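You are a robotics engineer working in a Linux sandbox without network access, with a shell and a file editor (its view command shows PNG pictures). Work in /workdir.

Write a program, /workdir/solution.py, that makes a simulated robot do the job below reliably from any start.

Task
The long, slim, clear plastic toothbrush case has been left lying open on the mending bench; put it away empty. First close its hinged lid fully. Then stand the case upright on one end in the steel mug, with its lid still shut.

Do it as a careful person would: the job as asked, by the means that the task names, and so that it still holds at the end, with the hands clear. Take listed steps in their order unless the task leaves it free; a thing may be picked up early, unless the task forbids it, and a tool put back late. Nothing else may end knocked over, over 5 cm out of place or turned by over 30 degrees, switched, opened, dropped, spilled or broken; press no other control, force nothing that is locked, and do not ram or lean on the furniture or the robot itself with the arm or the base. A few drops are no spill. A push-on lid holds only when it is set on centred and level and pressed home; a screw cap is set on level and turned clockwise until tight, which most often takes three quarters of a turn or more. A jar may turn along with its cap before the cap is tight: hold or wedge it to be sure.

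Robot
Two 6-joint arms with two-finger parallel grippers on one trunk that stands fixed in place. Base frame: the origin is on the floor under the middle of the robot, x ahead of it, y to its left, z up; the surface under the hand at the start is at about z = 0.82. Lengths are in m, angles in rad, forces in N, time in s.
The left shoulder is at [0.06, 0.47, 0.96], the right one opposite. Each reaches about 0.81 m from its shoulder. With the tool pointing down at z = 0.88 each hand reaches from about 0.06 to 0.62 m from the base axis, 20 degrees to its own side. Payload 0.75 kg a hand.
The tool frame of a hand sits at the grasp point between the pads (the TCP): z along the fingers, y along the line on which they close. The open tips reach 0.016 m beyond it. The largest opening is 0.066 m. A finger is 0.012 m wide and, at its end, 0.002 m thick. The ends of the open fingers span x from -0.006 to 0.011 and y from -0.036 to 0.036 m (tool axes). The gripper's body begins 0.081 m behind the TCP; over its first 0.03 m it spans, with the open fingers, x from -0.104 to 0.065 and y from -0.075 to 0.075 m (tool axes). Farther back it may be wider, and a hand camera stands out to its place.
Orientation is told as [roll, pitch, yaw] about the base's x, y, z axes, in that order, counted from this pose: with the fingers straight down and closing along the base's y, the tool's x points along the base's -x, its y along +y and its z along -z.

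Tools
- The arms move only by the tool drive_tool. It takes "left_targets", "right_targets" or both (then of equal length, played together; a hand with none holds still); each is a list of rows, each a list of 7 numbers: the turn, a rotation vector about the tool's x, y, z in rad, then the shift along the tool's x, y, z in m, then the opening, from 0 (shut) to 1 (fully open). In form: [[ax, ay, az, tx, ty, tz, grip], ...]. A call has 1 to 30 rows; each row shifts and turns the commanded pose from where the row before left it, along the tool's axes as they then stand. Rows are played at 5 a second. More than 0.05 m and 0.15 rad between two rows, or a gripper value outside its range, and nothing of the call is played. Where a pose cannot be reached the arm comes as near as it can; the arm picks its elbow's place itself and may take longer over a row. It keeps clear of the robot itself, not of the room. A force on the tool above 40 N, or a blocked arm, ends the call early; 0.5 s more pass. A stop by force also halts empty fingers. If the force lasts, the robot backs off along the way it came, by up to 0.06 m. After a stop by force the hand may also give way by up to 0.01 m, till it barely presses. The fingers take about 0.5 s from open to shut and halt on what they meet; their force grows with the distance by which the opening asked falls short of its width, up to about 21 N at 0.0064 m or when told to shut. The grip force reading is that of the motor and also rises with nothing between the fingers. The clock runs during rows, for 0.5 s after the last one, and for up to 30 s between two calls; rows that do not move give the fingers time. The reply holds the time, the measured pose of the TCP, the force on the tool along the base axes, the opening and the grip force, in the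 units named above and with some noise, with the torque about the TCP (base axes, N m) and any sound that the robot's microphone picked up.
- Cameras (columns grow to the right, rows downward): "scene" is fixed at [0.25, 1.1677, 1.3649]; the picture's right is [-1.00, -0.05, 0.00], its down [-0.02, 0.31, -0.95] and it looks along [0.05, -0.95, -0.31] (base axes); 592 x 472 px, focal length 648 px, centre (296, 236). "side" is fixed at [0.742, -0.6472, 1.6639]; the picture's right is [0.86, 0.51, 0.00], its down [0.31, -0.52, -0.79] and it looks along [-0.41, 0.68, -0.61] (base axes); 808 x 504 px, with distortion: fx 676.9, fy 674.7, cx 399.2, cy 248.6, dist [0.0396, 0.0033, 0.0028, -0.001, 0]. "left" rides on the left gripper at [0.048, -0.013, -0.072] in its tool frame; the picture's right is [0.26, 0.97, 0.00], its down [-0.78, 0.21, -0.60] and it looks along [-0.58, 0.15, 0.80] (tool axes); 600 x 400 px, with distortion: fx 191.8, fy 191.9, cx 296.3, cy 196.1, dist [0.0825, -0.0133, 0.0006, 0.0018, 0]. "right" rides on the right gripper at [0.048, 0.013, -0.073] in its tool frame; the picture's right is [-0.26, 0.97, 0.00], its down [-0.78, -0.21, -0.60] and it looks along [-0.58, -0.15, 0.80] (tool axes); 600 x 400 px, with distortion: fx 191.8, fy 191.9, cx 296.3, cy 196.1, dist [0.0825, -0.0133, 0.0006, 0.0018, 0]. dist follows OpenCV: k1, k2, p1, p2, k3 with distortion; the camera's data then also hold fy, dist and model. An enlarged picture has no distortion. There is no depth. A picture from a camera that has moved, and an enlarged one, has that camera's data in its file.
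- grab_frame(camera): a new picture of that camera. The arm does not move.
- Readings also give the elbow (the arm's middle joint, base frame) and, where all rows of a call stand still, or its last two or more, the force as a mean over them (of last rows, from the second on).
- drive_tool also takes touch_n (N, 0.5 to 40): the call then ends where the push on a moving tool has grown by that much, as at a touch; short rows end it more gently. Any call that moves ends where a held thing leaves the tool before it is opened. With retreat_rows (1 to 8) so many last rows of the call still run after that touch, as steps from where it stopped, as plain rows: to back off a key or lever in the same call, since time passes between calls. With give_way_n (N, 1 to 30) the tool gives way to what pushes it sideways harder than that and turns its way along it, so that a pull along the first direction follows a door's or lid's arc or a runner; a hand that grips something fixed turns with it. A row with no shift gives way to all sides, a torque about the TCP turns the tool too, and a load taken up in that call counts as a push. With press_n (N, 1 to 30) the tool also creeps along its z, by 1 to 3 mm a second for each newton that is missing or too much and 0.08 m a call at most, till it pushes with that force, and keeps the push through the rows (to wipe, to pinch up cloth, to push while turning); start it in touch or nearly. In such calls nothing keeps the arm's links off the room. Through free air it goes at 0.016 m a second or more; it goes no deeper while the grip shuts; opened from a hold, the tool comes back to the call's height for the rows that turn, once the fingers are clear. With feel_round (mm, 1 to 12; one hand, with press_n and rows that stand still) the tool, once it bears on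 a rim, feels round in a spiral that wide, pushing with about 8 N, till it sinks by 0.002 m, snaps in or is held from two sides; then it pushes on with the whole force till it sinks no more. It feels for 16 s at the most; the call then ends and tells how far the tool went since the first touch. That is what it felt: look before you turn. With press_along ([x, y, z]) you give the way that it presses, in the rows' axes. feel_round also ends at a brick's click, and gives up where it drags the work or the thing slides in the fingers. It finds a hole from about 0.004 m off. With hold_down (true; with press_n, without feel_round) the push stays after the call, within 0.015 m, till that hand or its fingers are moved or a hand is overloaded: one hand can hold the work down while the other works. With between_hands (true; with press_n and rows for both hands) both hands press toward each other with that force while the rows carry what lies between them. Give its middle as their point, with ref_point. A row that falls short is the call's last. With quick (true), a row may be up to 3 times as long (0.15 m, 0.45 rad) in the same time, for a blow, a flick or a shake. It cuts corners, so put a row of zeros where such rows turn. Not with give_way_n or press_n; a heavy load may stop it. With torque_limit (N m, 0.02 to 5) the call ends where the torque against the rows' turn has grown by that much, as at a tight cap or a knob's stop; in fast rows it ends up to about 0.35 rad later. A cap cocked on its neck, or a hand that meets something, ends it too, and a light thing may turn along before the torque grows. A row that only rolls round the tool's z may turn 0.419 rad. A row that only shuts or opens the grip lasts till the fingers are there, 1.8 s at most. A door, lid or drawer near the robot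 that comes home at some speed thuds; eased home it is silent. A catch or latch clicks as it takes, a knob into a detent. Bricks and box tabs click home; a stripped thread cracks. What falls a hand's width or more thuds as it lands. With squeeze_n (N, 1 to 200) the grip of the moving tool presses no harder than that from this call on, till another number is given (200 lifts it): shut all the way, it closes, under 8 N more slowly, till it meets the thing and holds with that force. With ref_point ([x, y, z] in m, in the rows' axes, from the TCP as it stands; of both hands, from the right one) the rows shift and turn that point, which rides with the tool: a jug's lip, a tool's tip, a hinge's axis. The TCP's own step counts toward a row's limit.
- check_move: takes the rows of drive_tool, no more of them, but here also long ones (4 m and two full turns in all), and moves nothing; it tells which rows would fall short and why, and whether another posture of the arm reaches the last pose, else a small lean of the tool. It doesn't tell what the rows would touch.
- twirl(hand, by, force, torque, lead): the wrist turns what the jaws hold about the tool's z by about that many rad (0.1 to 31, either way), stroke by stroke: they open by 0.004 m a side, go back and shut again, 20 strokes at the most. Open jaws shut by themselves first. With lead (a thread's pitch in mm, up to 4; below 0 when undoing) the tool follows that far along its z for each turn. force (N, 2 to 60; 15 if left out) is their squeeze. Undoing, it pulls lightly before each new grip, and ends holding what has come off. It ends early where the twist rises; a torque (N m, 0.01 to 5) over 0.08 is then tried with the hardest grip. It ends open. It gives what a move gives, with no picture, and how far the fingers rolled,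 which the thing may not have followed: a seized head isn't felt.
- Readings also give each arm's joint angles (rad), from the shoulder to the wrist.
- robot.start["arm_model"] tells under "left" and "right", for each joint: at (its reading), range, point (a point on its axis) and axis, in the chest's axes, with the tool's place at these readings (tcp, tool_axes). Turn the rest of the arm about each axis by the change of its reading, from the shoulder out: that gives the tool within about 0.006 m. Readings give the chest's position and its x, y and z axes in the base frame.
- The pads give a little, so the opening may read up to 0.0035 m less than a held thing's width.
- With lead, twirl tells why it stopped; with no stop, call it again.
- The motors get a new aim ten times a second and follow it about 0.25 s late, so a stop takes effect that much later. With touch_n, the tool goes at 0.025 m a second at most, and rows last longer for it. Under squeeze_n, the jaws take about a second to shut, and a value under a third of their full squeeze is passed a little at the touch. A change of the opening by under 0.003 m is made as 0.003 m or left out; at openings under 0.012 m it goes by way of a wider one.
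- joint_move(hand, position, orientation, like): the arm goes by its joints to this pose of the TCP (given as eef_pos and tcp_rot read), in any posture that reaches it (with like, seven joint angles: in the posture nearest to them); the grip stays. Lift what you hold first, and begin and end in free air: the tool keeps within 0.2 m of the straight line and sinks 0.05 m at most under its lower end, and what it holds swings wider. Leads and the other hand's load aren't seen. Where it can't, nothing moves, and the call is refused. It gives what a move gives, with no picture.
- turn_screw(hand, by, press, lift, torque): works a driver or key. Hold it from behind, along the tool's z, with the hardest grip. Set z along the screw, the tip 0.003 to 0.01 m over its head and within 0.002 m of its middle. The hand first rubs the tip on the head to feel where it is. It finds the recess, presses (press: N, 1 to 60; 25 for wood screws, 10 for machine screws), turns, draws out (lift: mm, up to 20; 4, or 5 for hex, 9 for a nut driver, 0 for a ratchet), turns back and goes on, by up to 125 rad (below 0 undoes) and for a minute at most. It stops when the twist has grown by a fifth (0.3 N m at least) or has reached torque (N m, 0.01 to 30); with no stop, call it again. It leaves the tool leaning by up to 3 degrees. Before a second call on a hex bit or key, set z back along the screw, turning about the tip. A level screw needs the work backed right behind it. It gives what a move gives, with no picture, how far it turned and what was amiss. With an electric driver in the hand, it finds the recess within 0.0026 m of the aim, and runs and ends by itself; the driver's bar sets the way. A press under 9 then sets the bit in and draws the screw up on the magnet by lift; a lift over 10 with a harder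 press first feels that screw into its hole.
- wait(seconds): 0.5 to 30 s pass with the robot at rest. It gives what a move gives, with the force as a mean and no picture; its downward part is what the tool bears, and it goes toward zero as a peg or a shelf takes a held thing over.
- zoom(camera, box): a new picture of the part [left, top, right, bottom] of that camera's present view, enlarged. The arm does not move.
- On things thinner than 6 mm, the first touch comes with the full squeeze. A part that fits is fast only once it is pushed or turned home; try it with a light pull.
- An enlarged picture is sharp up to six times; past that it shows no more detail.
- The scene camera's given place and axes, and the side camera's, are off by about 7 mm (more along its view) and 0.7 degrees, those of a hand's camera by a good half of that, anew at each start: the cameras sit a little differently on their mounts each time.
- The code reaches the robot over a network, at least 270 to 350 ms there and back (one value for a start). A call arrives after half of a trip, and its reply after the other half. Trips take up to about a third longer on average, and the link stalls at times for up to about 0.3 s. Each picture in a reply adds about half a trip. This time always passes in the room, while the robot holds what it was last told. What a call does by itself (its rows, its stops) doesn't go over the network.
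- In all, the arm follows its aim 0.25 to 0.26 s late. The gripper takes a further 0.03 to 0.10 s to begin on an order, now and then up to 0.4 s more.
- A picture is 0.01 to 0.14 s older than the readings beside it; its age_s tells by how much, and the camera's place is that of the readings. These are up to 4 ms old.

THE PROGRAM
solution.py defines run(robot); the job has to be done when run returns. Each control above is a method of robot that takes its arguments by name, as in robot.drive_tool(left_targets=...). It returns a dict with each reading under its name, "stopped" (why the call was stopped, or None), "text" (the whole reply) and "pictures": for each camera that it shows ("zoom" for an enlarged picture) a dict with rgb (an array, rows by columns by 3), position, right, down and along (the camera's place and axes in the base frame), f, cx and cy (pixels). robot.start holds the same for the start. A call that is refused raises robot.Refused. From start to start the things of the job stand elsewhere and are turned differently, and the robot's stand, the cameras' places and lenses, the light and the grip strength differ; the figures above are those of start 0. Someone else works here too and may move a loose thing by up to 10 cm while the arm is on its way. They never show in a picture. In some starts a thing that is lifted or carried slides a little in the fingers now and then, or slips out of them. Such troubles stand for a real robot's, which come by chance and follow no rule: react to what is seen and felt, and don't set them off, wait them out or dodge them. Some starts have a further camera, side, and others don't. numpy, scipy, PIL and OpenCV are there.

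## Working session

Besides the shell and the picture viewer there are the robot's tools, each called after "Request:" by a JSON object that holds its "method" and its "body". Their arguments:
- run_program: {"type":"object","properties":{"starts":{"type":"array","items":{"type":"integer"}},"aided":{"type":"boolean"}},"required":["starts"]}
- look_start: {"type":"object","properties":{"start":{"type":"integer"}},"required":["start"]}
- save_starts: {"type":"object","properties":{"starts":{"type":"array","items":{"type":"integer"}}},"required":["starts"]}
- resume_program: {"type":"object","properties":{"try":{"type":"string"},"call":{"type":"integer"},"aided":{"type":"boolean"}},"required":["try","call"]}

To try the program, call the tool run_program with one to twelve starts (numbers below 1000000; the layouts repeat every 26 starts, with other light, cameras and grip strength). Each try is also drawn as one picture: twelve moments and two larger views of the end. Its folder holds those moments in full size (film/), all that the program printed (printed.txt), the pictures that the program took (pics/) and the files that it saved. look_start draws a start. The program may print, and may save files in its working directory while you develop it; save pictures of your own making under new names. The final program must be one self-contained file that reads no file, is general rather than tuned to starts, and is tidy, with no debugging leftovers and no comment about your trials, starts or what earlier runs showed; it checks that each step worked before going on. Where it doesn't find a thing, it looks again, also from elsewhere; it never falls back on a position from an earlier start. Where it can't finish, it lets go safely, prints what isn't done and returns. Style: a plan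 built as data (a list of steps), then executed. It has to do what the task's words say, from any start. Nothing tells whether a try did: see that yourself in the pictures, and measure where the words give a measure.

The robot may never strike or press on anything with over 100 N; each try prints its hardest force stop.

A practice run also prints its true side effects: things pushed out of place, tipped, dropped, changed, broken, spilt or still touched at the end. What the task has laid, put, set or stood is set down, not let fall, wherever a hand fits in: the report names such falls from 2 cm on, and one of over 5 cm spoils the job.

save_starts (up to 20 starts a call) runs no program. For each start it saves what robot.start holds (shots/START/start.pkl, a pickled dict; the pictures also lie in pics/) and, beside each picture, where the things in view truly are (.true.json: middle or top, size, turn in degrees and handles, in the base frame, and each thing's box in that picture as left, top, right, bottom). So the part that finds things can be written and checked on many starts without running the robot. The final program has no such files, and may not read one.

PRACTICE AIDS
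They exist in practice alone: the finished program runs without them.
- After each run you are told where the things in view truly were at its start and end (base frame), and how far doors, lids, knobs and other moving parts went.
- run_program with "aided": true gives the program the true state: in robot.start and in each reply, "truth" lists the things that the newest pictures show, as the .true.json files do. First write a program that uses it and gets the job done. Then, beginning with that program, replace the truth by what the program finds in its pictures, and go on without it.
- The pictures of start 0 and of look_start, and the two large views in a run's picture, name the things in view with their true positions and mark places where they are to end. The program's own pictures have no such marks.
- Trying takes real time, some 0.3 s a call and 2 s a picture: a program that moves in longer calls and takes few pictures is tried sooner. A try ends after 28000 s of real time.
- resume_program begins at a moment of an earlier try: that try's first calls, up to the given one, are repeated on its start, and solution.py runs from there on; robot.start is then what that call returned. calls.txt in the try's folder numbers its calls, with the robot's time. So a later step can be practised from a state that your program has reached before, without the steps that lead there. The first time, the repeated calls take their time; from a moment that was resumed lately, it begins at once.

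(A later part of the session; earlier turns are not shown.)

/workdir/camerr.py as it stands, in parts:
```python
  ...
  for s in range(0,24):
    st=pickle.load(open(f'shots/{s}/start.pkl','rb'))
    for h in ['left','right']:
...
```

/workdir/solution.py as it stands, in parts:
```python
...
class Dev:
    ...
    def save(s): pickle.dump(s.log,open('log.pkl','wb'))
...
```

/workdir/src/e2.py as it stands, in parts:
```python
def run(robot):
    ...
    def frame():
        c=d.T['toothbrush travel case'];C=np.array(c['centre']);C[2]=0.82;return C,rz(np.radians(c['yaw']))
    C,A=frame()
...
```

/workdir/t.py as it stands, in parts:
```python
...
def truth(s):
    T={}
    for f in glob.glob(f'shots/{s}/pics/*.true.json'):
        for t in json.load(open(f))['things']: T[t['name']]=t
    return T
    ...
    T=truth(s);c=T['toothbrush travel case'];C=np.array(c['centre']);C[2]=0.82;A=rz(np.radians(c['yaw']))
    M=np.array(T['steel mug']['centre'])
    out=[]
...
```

```bash
mkdir -p /workdir/old && cd /workdir && mv src/*.py old/ && cat > src/a_geom.py <<'EOF'
"""Close the toothbrush case and stand it in the steel mug.

The lid is pinched and folded forward while the tray bears on the bench, then
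pressed home with the fingertips. The shut case is gripped across its width,
turned upright and lowered into the mug under the eye of the hand camera.
"""
from collections import namedtuple
from dataclasses import dataclass, replace
from itertools import product

import cv2
import numpy as np
from scipy import ndimage, optimize
from scipy.spatial.transform import Rotation

TABLE = 0.82
LENGTH, WIDTH, TRAY, LID = 0.194, 0.036, 0.022, 0.011
MUG_RADIUS, MUG_HEIGHT, MUG_FLOOR, MUG_HANDLE = 0.035, 0.088, 0.007, 0.081
TIP, JAWS = 0.016, 0.066
BACK_LIMIT = 0.61

DEG = np.pi / 180
UP = np.array([0.0, 0.0, 1.0])
TOOL_DOWN = np.diag([-1.0, 1.0, -1.0])


class Setback(Exception):
    """A step did not have the effect that it should have."""


# ---------------------------------------------------------------- geometry

def about(axis, angle):
    """Rotation matrices about coordinate axis 0, 1 or 2."""
    i, j = (axis + 1) % 3, (axis + 2) % 3
    matrix = np.zeros(np.shape(angle) + (3, 3))
    matrix[..., axis, axis] = 1
    matrix[..., i, i] = matrix[..., j, j] = np.cos(angle)
    matrix[..., j, i] = np.sin(angle)
    matrix[..., i, j] = -np.sin(angle)
    return matrix


def rx(angle):
    return about(0, angle)


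def ry(angle):
    return about(1, angle)


def rz(angle):
    return about(2, angle)


def turn(vector):
    return Rotation.from_rotvec(vector).as_matrix()


def wrap(angle):
    return (angle + np.pi) % (2 * np.pi) - np.pi


def norm(vectors):
    return np.linalg.norm(vectors, axis=-1)


class Pose:
    """A rigid frame, or an array of them: position p and rotation R."""

    def __init__(self, p=(0, 0, 0), R=np.eye(3)):
        self.p, self.R = np.asarray(p, float), np.asarray(R, float)

    @staticmethod
    def stack(poses):
        return Pose([pose.p for pose in poses], [pose.R for pose in poses])

    def __getitem__(self, index):
        return Pose(self.p[index], self.R[index])

    def __matmul__(self, other):
        return Pose(self.p + (self.R @ other.p[..., None])[..., 0], self.R @ other.R)

    def __add__(self, shift):
        return Pose(self.p + shift, self.R)

    def inverse(self):
        return Pose(-self.p @ self.R, self.R.T)

    def place(self, points):
        return self.p[..., None, :] + points @ np.swapaxes(self.R, -1, -2)

    def towards(self, other, step, angle=0.09):
        """Evenly spaced frames after this one, up to and with the other."""
        swing = Rotation.from_matrix(other.R @ self.R.T).as_rotvec()
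        count = int(np.ceil(max(1, norm(other.p - self.p) / step, norm(swing) / angle)))
        share = np.arange(1, count + 1)[:, None] / count
        return Pose(self.p + share * (other.p - self.p), turn(share * swing) @ self.R)


class Kinematics:
    """Closed-form kinematics of one arm, with the elbow up and the wrist bent down."""

    JOINTS = [0, 1, 3, 4, 5, 6]
    FLANGE = np.array([[0.0, 0, 1], [0, 1, 0], [-1, 0, 0]])

    def __init__(self, model, chest):
        points, at = np.array(model["point"]) + chest, model["at"]
        self.side = np.sign(model["axis"][0][2])
        self.shoulder = points[1]
        outward = rz(self.side * at[0])[:, 0]
        upper, fore = points[3] - points[1], points[5] - points[3]
        self.upper, self.fore = norm(upper), norm(fore)
        self.hand = norm(np.array(model["tcp"]) + chest - points[5])
        self.upper_zero = np.arctan2(upper[2], upper @ outward) + at[1]
        self.fore_zero = np.arctan2(fore[2], fore @ outward) + at[1] + at[3]
        self.low, self.high = np.array(model["range"])[self.JOINTS].T + [[0.12], [-0.12]]
        self.low[4] = 0.2

    def forward(self, q):
        q = np.moveaxis(q, -1, 0)
        base = rz(self.side * q[0])
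        upper = base @ ry(q[1] - self.upper_zero)
        fore = base @ ry(q[1] + q[2] - self.fore_zero)
        R = fore @ rx(self.side * q[3]) @ ry(q[4]) @ rx(self.side * q[5]) @ self.FLANGE
        wrist = self.shoulder + self.upper * upper[..., 0] + self.fore * fore[..., 0]
        return Pose(wrist + self.hand * R[..., 2], R)

    def wrist(self, pose):
        """The wrist's place as seen from the shoulder."""
        return pose.p - self.hand * pose.R[..., 2] - self.shoulder

    def inverse(self, pose):
        wrist = self.wrist(pose)
        a, b = self.upper, self.fore
        span = np.clip(norm(wrist), 0.1, a + b - 1e-4)
        yaw = np.arctan2(wrist[..., 1], wrist[..., 0])
        rise = np.arctan2(wrist[..., 2], norm(wrist[..., :2]))
        upper = rise + np.arccos((a * a + span * span - b * b) / (2 * a * span))
        fore = rise - np.arccos((b * b + span * span - a * a) / (2 * b * span))
        M = np.swapaxes(rz(yaw) @ ry(-fore), -1, -2) @ pose.R @ self.FLANGE.T
        lift = self.upper_zero - upper
        return np.stack([self.side * yaw, lift, self.fore_zero - lift - fore,
                         self.side * np.arctan2(M[..., 1, 0], -M[..., 2, 0]),
                         np.arccos(np.clip(M[..., 0, 0], -1, 1)),
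                         self.side * np.arctan2(M[..., 0, 1], M[..., 0, 2])], -1)

    def strain(self, poses, spare=0.0):
        """How near a run of poses comes to the arm's limits; infinite beyond them."""
        stretch = self.upper + self.fore - 0.008 - norm(self.wrist(poses)).max()
        if stretch < spare:
            return np.inf
        q = self.inverse(poses).reshape(-1, 6)
        room = min((q - self.low).min(), (self.high - q).min())
        if room < 5 * spare or np.abs(np.diff(q, axis=0)).max(initial=0) > 2:
            return np.inf
        return np.exp(-stretch / 0.025) + np.exp(-room / 0.25)
EOF
cat > src/b_arm.py <<'EOF'


# ---------------------------------------------------------------- the arms

class Arm:
    """One arm. It aims past each goal by what gravity and joint friction take away."""

    def __init__(self, robot, name):
        self.robot, self.name, self.reading = robot, name, robot.start
        self.kin = Kinematics(robot.start["arm_model"][name], np.array(robot.start["chest position"]))
        self.grip, self.heard = 1.0, ""
        self.restart(self.joints)

    @property
    def joints(self):
        return np.array(self.reading[self.name + "_joint angles"])[Kinematics.JOINTS]

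    @property
    def pose(self):
        angles = self.reading[self.name + "_tcp_rot"]
        return Pose(self.reading[self.name + "_eef_pos"],
                    Rotation.from_euler("xyz", angles).as_matrix() @ TOOL_DOWN)

    @property
    def target(self):
        return self.kin.forward(self.goal)

    @property
    def lag(self):
        return self.pose.p - self.target.p

    @property
    def opening(self):
        return self.reading[self.name + "_grip_width"]

    def losses(self, q):
        """The joints' sag and the half width of their friction bands."""
        lever = norm(self.kin.wrist(self.kin.forward(q))[:2])
        return (np.array([0, 0.004 - 0.055 * lever, -0.0065, 0, 0, 0]),
                np.array([0.0035, 0.007 + 0.02 * lever, 0.009, 0.004, 0.005, 0.004]))

    def restart(self, aim):
        self.aim, self.goal = aim, self.joints
        sag, band = self.losses(self.goal)
        self.slack = np.clip((aim - self.goal - sag) / band, -1, 1)

    def jump(self, pose):
        """Go by the joints, which also makes the commanded pose known exactly."""
        q = self.kin.inverse(pose)
        angles = Rotation.from_matrix(pose.R @ TOOL_DOWN).as_euler("xyz")
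        self.reading = self.robot.joint_move(hand=self.name, position=pose.p.tolist(),
                                             orientation=angles.tolist(), like=np.insert(q, 2, 0).tolist())
        self.restart(q)

    def follow(self, path, **options):
        """Play a path of joint angles, one row for each."""
        rows, last = [], self.kin.forward(self.aim)
        for q in path:
            self.slack = np.clip(self.slack + (q - self.goal) / 0.002, -1, 1)
            sag, band = self.losses(q)
            self.goal, self.aim = q, q + sag + band * self.slack
            for pose in last.towards(self.kin.forward(self.aim), 0.048, 0.145):
                step, last = last.inverse() @ pose, pose
                rows.append([*Rotation.from_matrix(step.R).as_rotvec().tolist(), *step.p.tolist(), self.grip])
        for first in range(0, len(rows), 30):
            self.reading = self.robot.drive_tool(**{self.name + "_targets": rows[first:first + 30]}, **options)
            text = self.reading["text"]
            self.heard += " ".join(line for line in text.splitlines() if line.startswith("heard"))
            if self.reading["stopped"] or "out of reach" in text:
                reason = self.reading["stopped"] or "a pose was out of reach"
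                self.restart(self.joints)
                if "now the measured one" not in text:
                    self.jump(self.pose)
                raise Setback(reason)

    def line(self, *poses, step=0.02):
        """Go through these poses in straight lines."""
        legs, last = [], self.target
        for pose in poses:
            legs += list(last.towards(pose, step))
            last = pose
        legs = Pose.stack(legs)
        if not np.isfinite(self.kin.strain(legs, -0.004)):
            raise Setback("a pose is out of reach")
        self.follow(self.kin.inverse(legs))

    def set_grip(self, opening):
        self.grip = opening / JAWS
        self.follow([self.goal])
EOF
cat > src/d_plan.py <<'EOF'


# ---------------------------------------------------------------- planning

def grid(*axes):
    return np.array(list(product(*axes)), float)


FINGERS = np.array([[x, side * y, z] for side in (-1, 1) for x in (-0.01, 0.01)
                    for y, z in ((0.036, TIP), (0.05, -0.015), (0.065, -0.045))])
BODY = np.vstack([grid((-0.03, 0, 0.03), np.linspace(-0.075, 0.075, 5), (-0.081, -0.12)),
                  grid((-0.104, -0.07, 0.065), (-0.03, 0, 0.03), (-0.081, -0.12)),
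                  grid((-0.04, 0.04), (-0.04, 0.04), (-0.16, -0.22))])
OUTLINE = grid(np.linspace(-LENGTH / 2, LENGTH / 2, 9), (-WIDTH / 2, WIDTH / 2), (0, TRAY + LID))

Hold = namedtuple("Hold", "pitch flip shift")


def reach_for(point, hold, roll=0.0):
    """The pose that brings the fingertips to a point of the case's frame."""
    R = rx(roll) @ ry(hold.pitch) @ rz(hold.flip) @ TOOL_DOWN
    return Pose(np.add(point, [hold.shift, 0, 0]) - TIP * R[:, 2], R)


def backed(pose, distance):
    return pose + -distance * pose.R[:, 2]


def on_flap(case, hold, lean, along, off, lead=0.0, roll=None):
    """Fingertips `along` the flap and `off` its inner side, while it leans forward by `lean` degrees."""
    point = [0, WIDTH / 2 - lead, case.bottom] + rx(lean * DEG) @ [0, off, along]
    return reach_for(point, hold, (lean if roll is None else roll) * DEG)


def pinching(case, hold):
    """Above the standing flap, and astride it."""
    lean = np.clip(100 - case.opening / DEG, -10, 30)
    return [on_flap(case, hold, lean - 5, WIDTH + 0.02, case.flap / 2, roll=lean),
            on_flap(case, hold, lean, 0.016, case.flap / 2)]


LEAD = 0.015


def folding(case, hold):
    """Roll about the hinge. Drawing the case forward meanwhile keeps its lower part flat."""
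    first = np.clip(100 - case.opening / DEG, -10, 30)
    return [on_flap(case, hold, first + share * (50 - first), 0.016, case.flap / 2, LEAD * share)
            + (0.007 * share - 0.004) * UP for share in np.linspace(0.15, 1, 6)]


def leaving(case, hold):
    """Out from the half-shut flap, and up behind it."""
    return [on_flap(case, hold, 48, 0.05, case.flap / 2 + 0.0035, roll=50),
            on_flap(case, hold, 35, 0.05, case.flap + 0.014, roll=50)]


def sweeping(case, hold):
    """With the back of the shut fingers, along the flap's arc until it lies on its catch."""
    first = 90 - case.opening / DEG
    return [on_flap(case, hold, first, 0.024, case.flap + 0.014, roll=50)] + [
        on_flap(case, hold, first + share * (90 - first), 0.024, case.flap + 0.003, 0.006 * share, 50 - 20 * share)
        for share in np.linspace(0, 1, 6)]


def gripping(hold):
    """Above the shut case, and astride it."""
    grip = reach_for([0, 0, 0.009], hold)
    return [backed(grip, 0.045), grip]


def viewing(pose, point):
    """With the tool turned as in this pose, the place from which the camera sees all of a case at this point."""
    return Pose(point - pose.R @ [-0.04, 0, 0.11], pose.R)


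def upright(mug, heading, height):
    """The case's frame with its +x end down, centred this high over the mug's floor."""
    R = rz(heading) @ ry(np.pi / 2)
    end = np.array([*mug, TABLE + MUG_FLOOR + height])
    return Pose(end - R @ [LENGTH / 2, 0, (TRAY + LID) / 2], R)


HOVER = MUG_HEIGHT - MUG_FLOOR + 0.022


def standing(mug, heading, grip):
    """Over the mug, down in it, and drawn back from the standing case."""
    down = upright(mug, heading, 0) @ grip
    return [down + HOVER * UP, down + HOVER / 2 * UP, down + -0.01 * UP, backed(down, 0.08)]


class Planner:
    """Chooses arms, grips and paths that are in reach and keep clear of the bench and the mug."""

    def __init__(self, arms):
        self.arms, self.mug, self.bare = arms, None, None

    def near_mug(self, points, margin):
        low = points[..., 2] < TABLE + MUG_HEIGHT + margin
        return (low & (norm(points[..., :2] - self.mug) < MUG_HANDLE + margin)).any()

    def clear(self, poses, margin=0.01):
        body = poses.place(BODY)
        return (body[..., 2].min() > TABLE + 0.015 and body[..., 0].max() < BACK_LIMIT
                and not self.near_mug(body, margin) and not self.near_mug(poses.place(FINGERS), margin / 2))

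    def effort(self, arm, poses, spare=0.008):
        strain = arm.kin.strain(poses, spare)
        return strain if np.isfinite(strain) and self.clear(poses) else np.inf

    def route(self, arm, pose, load=None):
        """A joint path to this pose, arched as much as it takes to pass over things."""
        start, end = arm.goal, arm.kin.inverse(pose)
        share = np.linspace(0, 1, 61)[:, None]
        arch = np.sin(np.pi * share)
        blend = np.clip(1.3 * share - 0.15, 0, 1)
        best = None
        for rise, fold in sorted(product((0, 0.12, 0.25, 0.4, 0.6), (0, 0.3, 0.6)), key=sum):
            path = start + (blend if rise else share) * (end - start) + arch * [0, -rise - fold / 2, fold, 0, 0, 0]
            path = np.clip(path, arm.kin.low - 0.05, arm.kin.high + 0.05)
            poses = arm.kin.forward(path)
            points = poses.place(np.vstack([FINGERS, BODY] + ([] if load is None else [load.place(OUTLINE)])))
            gap = np.minimum(points[..., 2] - TABLE - 0.065, BACK_LIMIT - points[..., 0])
            gap = np.minimum(gap, np.maximum(points[..., 2] - TABLE - MUG_HEIGHT - 0.02,
                                             norm(points[..., :2] - self.mug) - MUG_HANDLE - 0.02)).min(1)
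            allowed = np.minimum(0, np.minimum(gap[0] + 0.3 * share[:, 0], gap[-1] + 0.3 * (1 - share[:, 0])))
            breach = (allowed - gap).max()
            if best is None or breach < best[0]:
                best = breach, path
            if breach < 0.003:
                break
        breach, path = best
        if breach > 0.03:
            raise Setback("there is no clear path")
        poses = arm.kin.forward(path)
        swing = Rotation.from_matrix(poses.R[1:] @ np.swapaxes(poses.R[:-1], 1, 2)).magnitude()
        rows = np.r_[0, np.cumsum(np.maximum(norm(np.diff(poses.p, axis=0)) / 0.03, swing / 0.11) + 1e-6)]
        marks = np.linspace(0, rows[-1], int(rows[-1]) + 2)[1:]
        return np.column_stack([np.interp(marks, rows, joint) for joint in path.T])

    def view(self, point, yaw, arms=None):
        """An arm and a pose to look at what lies at this point, along this direction if it can."""
        options = []
        for arm, twist, pitch, roll in product(arms or self.arms, np.arange(0, 360, 30), (-40, -25, -10, 5),
                                               (-30, -15, 0, 15, 30)):
            pose = viewing(Pose(R=rz(yaw + twist * DEG) @ rx(roll * DEG) @ ry(pitch * DEG) @ TOOL_DOWN), point)
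            cost = self.effort(arm, pose) + 3 * abs(np.sin(twist * DEG)) + abs(roll) / 30 + abs(pitch + 10) / 60
            if np.isfinite(cost):
                options.append((cost + 0.15 * np.abs(arm.kin.inverse(pose) - arm.goal).max(), arm, pose))
        return self.cheapest(options, "no arm can look there")

    @staticmethod
    def cheapest(options, complaint):
        options = [option for option in options if np.isfinite(option[0])]
        if not options:
            raise Setback(complaint)
        return min(options, key=lambda option: option[0])[1:]

    def heading(self, arm, grip, spare=0.012):
        """The best way to face the mug with the case held in this grip, and its cost."""
        outward = self.mug - arm.kin.shoulder[:2]
        headings = np.arctan2(outward[1], outward[0]) + np.pi + np.arange(-70, 71, 10) * DEG
        return min((self.effort(arm, Pose.stack(standing(self.mug, heading, grip)), spare), heading)
                   for heading in headings)

    def takers(self):
        """The grips in which some arm can stand the shut case in the mug."""
        options = []
        for arm, pitch, shift in product(self.arms, (10, 20, 30, 40), (-0.022, -0.03)):
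            hold = Hold(-pitch * DEG, 0.0, shift)
            cost = self.heading(arm, gripping(hold)[1])[0] + abs(pitch - 30) / 25 + (shift > -0.025) * 0.3
            above, grip = gripping(hold)
            if np.isfinite(cost):
                options.append((cost, arm, hold, Pose.stack([above, grip, grip + 0.04 * UP])))
        return options

    def taking(self, frame, takers):
        return [(cost + self.effort(arm, frame @ Pose(R=rz(end)) @ poses), arm, hold, end)
                for (cost, arm, hold, poses), end in product(takers, (0, np.pi))]

    def spots(self, case):
        """Frames on bare bench to which the case could be moved, the nearest first."""
        spots = []
        for x, y in grid(np.arange(0.30, 0.56, 0.03), case.y + np.arange(-0.36, 0.37, 0.04)):
            for swing in np.arange(-165, 166, 15) * DEG:
                spots.append((4 * np.hypot(x - case.x, y - case.y) + 0.5 * abs(swing), x, y, swing))
        for cost, x, y, swing in sorted(spots):
            frame = Pose([x, y, case.z], rz(case.yaw + swing))
            room = frame.place(OUTLINE * [1.1, 2, 1])
            if self.bare(room) and not self.near_mug(room, 0.02):
                yield 1.5 + cost, frame

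    def ferry(self, arm, case, spot, grip):
        """The cost of carrying the case low over the bench to a spot."""
        frames = (case.frame + LIFT * UP).towards(spot + LIFT * UP, 0.03, 0.2)
        if self.near_mug(frames.place(OUTLINE * [1, 2, 1]), -0.01):
            return np.inf
        return self.effort(arm, frames @ grip, 0.004)

    def closing(self, case):
        """The arm and hold for closing the lid, and the spot to which the case must go first, if any."""
        takers, holds = self.takers(), []
        for arm, pitch, flip, shift in product(self.arms, range(-40, 41, 10), (0, np.pi), (0, -0.04, 0.04)):
            hold = Hold(pitch * DEG, flip, shift)
            pinch = pinching(case, hold)
            cost = (self.effort(arm, case.frame @ Pose.stack(pinch)) + (pitch / 25) ** 2 + 10 * abs(shift)
                    + 0.1 * abs(arm.kin.inverse(case.frame @ pinch[1])[5]))
            if np.isfinite(cost):
                half = replace(case, opening=55 * DEG)
                later = [pose + [0, -LEAD, 0] for pose in leaving(half, hold) + sweeping(half, hold)]
                holds.append((cost, arm, hold, pinch[1], Pose.stack(folding(case, hold) + later)))
        best = (np.inf,)
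        for detour, spot in [(0, None), *self.spots(case)] if holds else []:
            if detour + min(hold[0] for hold in holds) > best[0]:
                break
            frame, relay = spot or case.frame, None
            for cost, arm, hold, grip, poses in holds:
                if cost + detour < best[0]:
                    cost += detour + self.effort(arm, frame @ poses)
                    if cost < best[0] and spot:
                        cost += self.ferry(arm, case, spot, grip)
                    if cost < best[0]:
                        if relay is None:
                            shut = frame @ Pose([0, -LEAD, 0])
                            relay = min([3.0] + [option[0] for option in self.taking(shut, takers)])
                        best = min(best, (cost + relay, arm, hold, spot), key=lambda option: option[0])
        return self.cheapest([best], "no arm can close the lid")

    def relaying(self, case, takers):
        """The arm, hold and spot for moving the shut case to where it can be taken to the mug."""
        holds = []
        for arm, pitch, flip, shift in product(self.arms, range(-40, 41, 10), (0, np.pi), (0, -0.04, 0.04)):
            hold = Hold(pitch * DEG, flip, shift)
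            cost = self.effort(arm, case.frame @ Pose.stack(gripping(hold))) + (pitch / 30) ** 2 + 10 * abs(shift)
            if np.isfinite(cost):
                holds.append((cost, arm, hold))
        holds.sort(key=lambda option: option[0])
        best = (np.inf,)
        for detour, spot in self.spots(case) if holds and takers else []:
            if detour + holds[0][0] > best[0]:
                break
            detour += min(option[0] for option in self.taking(spot, takers))
            for cost, arm, hold in holds:
                if cost + detour < best[0]:
                    cost += detour + self.ferry(arm, case, spot, gripping(hold)[1])
                    best = min(best, (cost, arm, hold, spot), key=lambda option: option[0])
        return self.cheapest([best], "the case cannot be brought within reach of the mug")


LIFT = 0.03
EOF
cat > src/c_case.py <<'EOF'


# ---------------------------------------------------------------- the case

@dataclass(frozen=True)
class Case:
    """The case on the bench. Its frame lies under the middle of its lower part, with the hinge towards +y."""

    x: float
    y: float
    yaw: float
    opening: float
    bottom: float = TRAY
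    z: float = TABLE

    @property
    def flap(self):
        return TRAY + LID - self.bottom

    @property
    def frame(self):
        return Pose([self.x, self.y, self.z], rz(self.yaw))
EOF
cat > tplan.py <<'EOF'
import json,glob,pickle,time,sys
exec(''.join(open('src/'+f).read() for f in('a_geom.py','b_arm.py','c_case.py','d_plan.py')))
np.set_printoptions(precision=3,suppress=True)
def truth(s):
    T={}
    for f in glob.glob(f'shots/{s}/pics/*.true.json'):
        for t in json.load(open(f))['things']: T[t['name']]=t
    return T
class Rb: pass
for s in range(26):
    T=truth(s);r=Rb();r.start=pickle.load(open(f'shots/{s}/start.pkl','rb'))
    arms=[Arm(r,h) for h in('left','right')];P=Planner(arms)
    c,m=T['toothbrush travel case'],T['steel mug']
    P.mug=np.array(m['centre'][:2])+0.023*rz(m['yaw']*DEG)[:2,0]
    b=T.get('toothbrush',{'centre':[.42,-.3]})['centre']
    P.bare=lambda X:X[:,0].min()>0.28 and X[:,0].max()<0.54 and not((abs(X[:,0]-b[0])<0.03)&(abs(X[:,1]-b[1])<0.11)).any()
    case=Case(*c['centre'][:2],c['yaw']*DEG,110*DEG)
    t=time.time();o='%d case %.2f %.2f %d mug %s '%(s,case.x,case.y,c['yaw'],P.mug)
    try:
        va,vp=P.view(case.frame.p+[0,0,0.02],case.yaw);o+='view %s | '%va.name[0]
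        arm,hold,spot=P.closing(case)
        o+='close %s p%d f%d s%.2f '%(arm.name[0],round(hold.pitch/DEG),hold.flip>0,hold.shift)
        if spot: 
            case=replace(case,x=spot.p[0],y=spot.p[1],yaw=np.arctan2(spot.R[1,0],spot.R[0,0]));o+='-> %.2f %.2f %d '%(case.x,case.y,case.yaw/DEG)
        f=case.frame@Pose([0,-LEAD,0]);case=replace(case,x=f.p[0],y=f.p[1],opening=0)
        tk=P.takers()
        try: arm,hold,end=P.cheapest(P.taking(case.frame,tk),'')
        except Setback:
            arm,hold,spot=P.relaying(case,tk);case=replace(case,x=spot.p[0],y=spot.p[1],yaw=np.arctan2(spot.R[1,0],spot.R[0,0]));o+='RELAY %s-> %.2f %.2f %d '%(arm.name[0],case.x,case.y,case.yaw/DEG)
            arm,hold,end=P.cheapest(P.taking(case.frame,tk),'')
        g=gripping(hold)[1];cost,hd=P.heading(arm,g)
        o+='| take %s p%d s%.3f cost %.2f '%(arm.name[0],round(hold.pitch/DEG),hold.shift,cost)
        arm.goal=arm.kin.inverse(case.frame@Pose(R=rz(end))@g+0.04*UP)
        path=P.route(arm,standing(P.mug,hd,g)[0],g.inverse());p=arm.kin.forward(path).p
        o+='rows %d zmax %.2f xmin %.2f q %s'%(len(path),p[:,2].max(),p[:,0].min(),path[-1][3:])
    except Setback as e: o+='FAIL '+str(e)
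    print(o,'%.1fs'%(time.time()-t))
EOF
python3 tplan.py
```

```text
0 case 0.39 0.03 83 mug [0.441 0.278] view l | close r p-10 f0 s-0.04 -> 0.36 -0.01 68 | take l p-30 s-0.030 cost 0.04 rows 19 zmax 1.09 xmin 0.39 q [-1.126  1.172 -1.414] 0.6s
1 case 0.40 -0.03 100 mug [0.389 0.315] view r | close r p-10 f0 s-0.04 -> 0.33 -0.07 85 | take l p-30 s-0.030 cost 0.07 rows 34 zmax 1.11 xmin 0.35 q [1.117 1.24  1.357] 0.7s
2 case 0.44 -0.06 -132 mug [0.362 0.192] view r | close r p10 f1 s0.04 | take r p-20 s-0.030 cost 0.77 rows 33 zmax 1.15 xmin 0.35 q [-0.925  0.564 -2.127] 0.2s
3 case 0.41 0.01 18 mug [0.454 0.338] view r | close r p-20 f0 s-0.04 | take l p-30 s-0.030 cost 0.04 rows 31 zmax 1.13 xmin 0.38 q [-1.126  1.181 -1.402] 0.4s
4 case 0.36 -0.09 75 mug [0.34  0.215] view r | close r p-10 f0 s0.00 | take l p-30 s-0.030 cost 0.05 rows 34 zmax 1.12 xmin 0.33 q [1.121 1.22  1.369] 0.2s
5 case 0.43 0.06 165 mug [0.478 0.172] view l | close r p10 f1 s0.04 -> 0.36 -0.06 -105 | take l p-30 s-0.030 cost 0.06 rows 35 zmax 1.12 xmin 0.36 q [1.101 1.136 1.533] 0.7s
6 case 0.44 -0.08 -13 mug [0.456 0.136] view r | close r p-30 f1 s-0.04 | take r p-20 s-0.030 cost 0.71 rows 40 zmax 1.15 xmin 0.40 q [-0.949  0.553 -2.098] 0.3s
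7 case 0.42 0.07 -139 mug [0.5   0.301] view r | close r p20 f1 s0.04 -> 0.36 0.03 -109 | take l p-30 s-0.030 cost 0.04 rows 37 zmax 1.11 xmin 0.36 q [1.118 1.146 1.467] 0.3s
8 case 0.44 -0.31 138 mug [0.441 0.063] view r | close r p30 f0 s0.00 | take r p-30 s-0.030 cost 0.31 rows 20 zmax 1.12 xmin 0.42 q [0.884 0.807 2.042] 0.5s
9 case 0.43 -0.23 20 mug [0.501 0.15 ] view r | close r p0 f0 s0.00 RELAY r-> 0.39 -0.08 -39 | take l p-30 s-0.030 cost 0.09 rows 29 zmax 1.12 xmin 0.36 q [-1.093  0.938 -1.656] 0.9s
10 case 0.46 -0.16 119 mug [0.384 0.046] view r | close r p0 f0 s0.00 -> 0.33 -0.24 89 | take r p-30 s-0.030 cost 0.18 rows 35 zmax 1.19 xmin 0.35 q [1.014 0.965 1.802] 1.3s
11 case 0.39 -0.26 103 mug [0.358 0.043] view r | close r p0 f0 s0.00 -> 0.33 -0.30 88 | take r p-30 s-0.030 cost 0.14 rows 25 zmax 1.15 xmin 0.35 q [-1.037  0.954 -1.761] 0.7s
12 case 0.43 0.08 132 mug [0.424 0.259] view l | close l p20 f1 s0.00 -> 0.39 -0.00 132 | take l p-30 s-0.030 cost 0.04 rows 26 zmax 1.10 xmin 0.38 q [-1.126  1.177 -1.407] 0.3s
13 case 0.38 -0.22 -99 mug [ 0.511 -0.005] view r | close r p0 f1 s0.00 | take r p-30 s-0.030 cost 0.28 rows 27 zmax 1.17 xmin 0.37 q [-0.901  0.796 -2.017] 0.3s
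14 case 0.40 -0.14 51 mug [0.347 0.1  ] view r | close r p-10 f0 s0.00 | take r p-20 s-0.030 cost 0.18 rows 29 zmax 1.12 xmin 0.34 q [1.311 0.704 1.61 ] 0.3s
15 case 0.39 0.11 -151 mug [0.404 0.305] view l | close l p20 f0 s0.00 | take l p-30 s-0.030 cost 0.05 rows 21 zmax 1.11 xmin 0.34 q [1.122 1.216 1.37 ] 0.2s
16 case 0.41 -0.07 -49 mug [0.527 0.264] view l | close l p-30 f0 s-0.04 | take l p-30 s-0.030 cost 0.06 rows 26 zmax 1.11 xmin 0.38 q [-1.102  1.137 -1.528] 0.2s
17 case 0.46 -0.06 81 mug [0.374 0.217] view r | close r p-10 f0 s-0.04 -> 0.36 -0.02 66 | take l p-30 s-0.030 cost 0.04 rows 19 zmax 1.09 xmin 0.36 q [-1.125  1.193 -1.389] 0.5s
18 case 0.46 -0.00 -142 mug [0.457 0.304] view r | close r p10 f1 s0.04 -> 0.39 -0.00 -112 | take l p-30 s-0.030 cost 0.04 rows 37 zmax 1.11 xmin 0.39 q [1.126 1.169 1.417] 0.3s
19 case 0.33 -0.05 -92 mug [0.429 0.283] view r | close r p10 f1 s0.00 | take l p-30 s-0.030 cost 0.04 rows 21 zmax 1.09 xmin 0.32 q [-1.126  1.182 -1.4  ] 0.3s
20 case 0.44 -0.10 166 mug [0.534 0.263] view r | close r p10 f1 s0.00 -> 0.36 -0.06 -104 | take l p-30 s-0.030 cost 0.07 rows 20 zmax 1.11 xmin 0.36 q [-1.099  1.136 -1.54 ] 1.1s
21 case 0.37 -0.25 -143 mug [ 0.398 -0.043] view r | close r p0 f1 s0.04 | take r p-20 s-0.030 cost 0.07 rows 31 zmax 1.15 xmin 0.34 q [-1.39   0.939 -1.376] 0.5s
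22 case 0.35 -0.17 76 mug [0.471 0.212] view r | close r p-10 f0 s0.00 -> 0.33 -0.13 91 | take l p-30 s-0.030 cost 0.05 rows 22 zmax 1.10 xmin 0.35 q [-1.114  1.141 -1.488] 0.9s
23 case 0.41 -0.06 174 mug [0.393 0.272] view r | close r p10 f1 s0.00 -> 0.36 -0.06 -111 | take l p-30 s-0.030 cost 0.05 rows 35 zmax 1.11 xmin 0.36 q [1.123 1.209 1.374] 0.5s
24 case 0.43 0.05 -61 mug [0.393 0.416] view l | close l p-10 f0 s-0.04 | take l p-30 s-0.030 cost 0.09 rows 32 zmax 1.09 xmin 0.38 q [1.106 1.282 1.338] 0.4s
25 case 0.36 -0.31 59 mug [ 0.476 -0.115] view r | close r p0 f0 s0.00 | take r p-30 s-0.030 cost 0.09 rows 26 zmax 1.14 xmin 0.36 q [-1.091  0.939 -1.66 ] 0.5s
```

```bash
cd /workdir; cat > src/e_job.py <<'EOF'


# ---------------------------------------------------------------- the job

def parking(arm):
    side = np.sign(arm.kin.shoulder[1])
    return Pose([0.21, 0.3 * side, 1.14], rz(-30 * DEG * side) @ ry(-28 * DEG) @ TOOL_DOWN)


class Job:
    def __init__(self, robot):
        self.robot = robot
        self.arms = [Arm(robot, name) for name in ("left", "right")]
        self.planner = Planner(self.arms)
        self.arm = self.case = self.hold = self.spot = self.grip = None

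    def go(self, arm, pose, load=None):
        if self.arm not in (None, arm):
            self.go(self.arm, parking(self.arm))
        self.arm = arm
        arm.follow(self.planner.route(arm, pose, load))

    def unfold_arms(self):
        for arm in sorted(self.arms, key=lambda arm: norm(arm.pose.p - parking(arm).p)):
            arm.jump(parking(arm))
            arm.set_grip(0)

    def locate(self):
        arm, pose = self.planner.view(self.case.frame.p + 0.02 * UP, self.case.yaw)
        arm.grip = 1.0
        self.go(arm, pose)
        self.case = self.see_case('look')

    def ferry(self, grip):
        arm, lift = self.arm, LIFT * UP
        arm.line(arm.target + lift, self.spot @ grip + lift)
        arm.line(self.spot @ grip, step=0.01)
        self.case = replace(self.case, x=self.spot.p[0], y=self.spot.p[1],
                            yaw=np.arctan2(self.spot.R[1, 0], self.spot.R[0, 0]))

    def pinch(self):
        arm, self.hold, self.spot = self.planner.closing(self.case)
        above, astride = pinching(self.case, self.hold)
        arm.grip = 1.0
        self.go(arm, self.case.frame @ above)
        self.case = self.see_case('above')
        arm.line(self.case.frame @ above, self.case.frame @ astride, step=0.01)
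        self.case = self.see_case('astride')
        arm.set_grip(0)
        if abs(arm.opening - self.case.flap + 0.002) > 0.004:
            raise Setback("the fingers did not catch the lid")
        frame = arm.pose @ astride.inverse()
        self.case = replace(self.case, x=frame.p[0], y=frame.p[1], z=frame.p[2])
        if self.spot:
            self.ferry(astride)

    def fold(self):
        arm, frame = self.arm, self.case.frame
        arm.line(*(frame @ pose for pose in folding(self.case, self.hold)), step=0.006)
        frame = frame @ Pose([0, -LEAD, 0])
        self.case = replace(self.case, x=frame.p[0], y=frame.p[1], opening=55 * DEG)
        arm.set_grip(self.case.flap + 0.015)
        out, behind = leaving(self.case, self.hold)
        arm.line(frame @ out, step=0.01)
        self.see_case('out')
        arm.grip = 0.0
        arm.line(frame @ behind, step=0.01)
        self.see_case('behind')

    def press(self):
        arm = self.arm
        arm.heard = ""
        arm.line(*(self.case.frame @ pose for pose in sweeping(self.case, self.hold)), step=0.004)
        touch = arm.target
        for depth in np.arange(1, 11) * 0.003:
            if "click" in arm.heard or arm.lag[2] > 0.018:
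                break
            arm.line(touch + -depth * UP, step=0.002)
        arm.line(touch + 0.03 * UP)
        if "click" not in arm.heard:
            raise Setback("the lid did not click")
        self.case = replace(self.case, opening=0.0, z=TABLE)

    def clasp(self, arm, hold):
        above, astride = gripping(hold)
        arm.grip = 1.0
        self.go(arm, self.case.frame @ above)
        self.case = self.see_case('over')
        arm.line(self.case.frame @ above, self.case.frame @ astride, step=0.01)
        self.case = self.see_case('around')
        arm.set_grip(0)
        if abs(arm.opening - WIDTH + 0.003) > 0.005:
            raise Setback("the fingers did not catch the case")
        return astride

    def relay(self):
        takers = self.planner.takers()
        if any(np.isfinite(option[0]) for option in self.planner.taking(self.case.frame, takers)):
            return
        arm, hold, self.spot = self.planner.relaying(self.case, takers)
        self.ferry(self.clasp(arm, hold))
        arm.set_grip(JAWS)
        arm.line(backed(arm.target, 0.05))
        self.locate()

    def take(self):
        options = self.planner.taking(self.case.frame, self.planner.takers())
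        arm, hold, end = self.planner.cheapest(options, "no arm can take the case to the mug")
        self.case = replace(self.case, yaw=self.case.yaw + end)
        self.grip = self.clasp(arm, hold)
        self.see_case('gripped')
        arm.line(arm.target + 0.04 * UP)

    def stand(self):
        arm = self.arm
        heading = self.planner.heading(arm, self.grip, 0.004)[1]
        over, _, _, _ = standing(self.planner.mug, heading, self.grip)
        self.go(arm, over + 0.01 * UP, self.grip.inverse())
        self.see_mug('hover')
        over, half, down, away = standing(self.planner.mug, heading, self.grip)
        arm.line(over + -0.005 * UP, step=0.01)
        self.see_mug('hover2')
        for height in np.r_[np.arange(-0.012, -0.045, -0.005), -0.07, np.arange(-0.085, -0.13, -0.004)]:
            arm.line(over + height * UP, step=0.006)
            if height == -0.07:
                self.see_mug('half')
            if arm.lag[2] > 0.005:
                break
        self.see_mug('down')
        if height > -0.06:
            raise Setback("the case met the rim")
        arm.line(arm.target + (arm.lag[2] - 0.001) * UP)
        arm.set_grip(0.045)
        arm.set_grip(JAWS)
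        arm.line(backed(arm.target, 0.08))
        self.see_mug('away')
        self.go(arm, parking(arm))
        self.see_mug('end')


def run(robot):
    job = Job(robot)
    try:
        for step in ("unfold_arms", "survey", "locate", "pinch", "fold", "press", "locate", "relay", "take", "stand"):
            job.note(step)
            getattr(job, step)()
    except Setback as setback:
        print("not done:", step, setback)
    finally:
        job.save()
EOF
cat > src/x_dev.py <<'EOF'


import pickle, time
np.set_printoptions(precision=4, suppress=True, linewidth=200)
class DEV:
    T = {}; log = []; out = open('trace.txt', 'w')
def upd(r):
    for t in r.get('truth') or []: DEV.T[t['name']] = t
def say(*a): DEV.out.write(' '.join(map(str, a)) + '\n'); DEV.out.flush()
I = lambda v: '[' + ' '.join('%.0f' % x for x in v) + ']'
def state():
    c = DEV.T.get('toothbrush travel case'); l = DEV.T.get('travel case lid'); m = DEV.T.get('steel mug')
    return '| %s y%s t%s lid %s mug %s' % (c['centre'], c.get('yaw'), c.get('tilt'), l and l['now'], m and m['centre'][:2]) if c else ''
_follow = Arm.follow
def follow(s, path, **k):
    try: _follow(s, path, **k)
    finally:
        r = s.reading; upd(r)
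        extra = [x for x in r['text'].split('\n') if not x.startswith(('left', 'right', 'time', 'chest')) or 'reach' in x]
        say('  ', r['time'], s.name[0], len(path), I(1000 * s.pose.p), 'lag', I(1000 * s.lag), 'F', I(r[s.name + '_contact_force']), 'w', s.opening, state(), extra or '')
Arm.follow = follow
Job.note = lambda s, *a: say(*a)
Job.save = lambda s: pickle.dump(DEV.log, open('log.pkl', 'wb'))
def pic(s, cam, tag):
    q = s.robot.grab_frame(camera=cam); upd(q)
    a = [a for a in s.arms if a.name == cam]
    DEV.log.append(dict(tag=tag, cam=cam, pic=q['pictures'][cam], truth=q.get('truth'), T=dict(DEV.T), reading={k: v for k, v in (a[0].reading if a else {}).items() if k not in ('pictures', 'truth')},
                        case=s.case and vars(s.case).copy(), mug=s.planner.mug, grip=s.grip and (s.grip.p, s.grip.R)))
    say(' pic', tag, cam)
def true_case(s):
    c = DEV.T['toothbrush travel case']; yaw = c['yaw'] * DEG; op = DEV.T['travel case lid']['now'] * DEG
    if s.case and op < 0.05 and np.cos(yaw - s.case.yaw) < 0: yaw += np.pi
    return Case(*c['centre'][:2], yaw, op)
def true_mug(s):
    m = DEV.T['steel mug']; s.planner.mug = np.array(m['centre'][:2]) + 0.023 * rz(m['yaw'] * DEG)[:2, 0]
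def survey(s):
    upd(s.robot.start)
    for cam in s.robot.start['pictures']: pic(s, cam, 'survey')
    s.case = true_case(s); true_mug(s)
    b = DEV.T['toothbrush']['centre']
    s.planner.bare = lambda X: X[:, 0].min() > 0.3 and X[:, 0].max() < 0.54 and not ((abs(X[:, 0] - b[0]) < 0.03) & (abs(X[:, 1] - b[1]) < 0.11)).any()
def see_case(s, tag): pic(s, s.arm.name, tag); true_mug(s); return true_case(s)
def see_mug(s, tag): pic(s, s.arm.name, tag); true_mug(s)
Job.survey, Job.see_case, Job.see_mug = survey, see_case, see_mug
EOF
cat src/a_geom.py src/b_arm.py src/c_case.py src/d_plan.py src/e_job.py src/x_dev.py > solution.py
```

```text
(no output)
```

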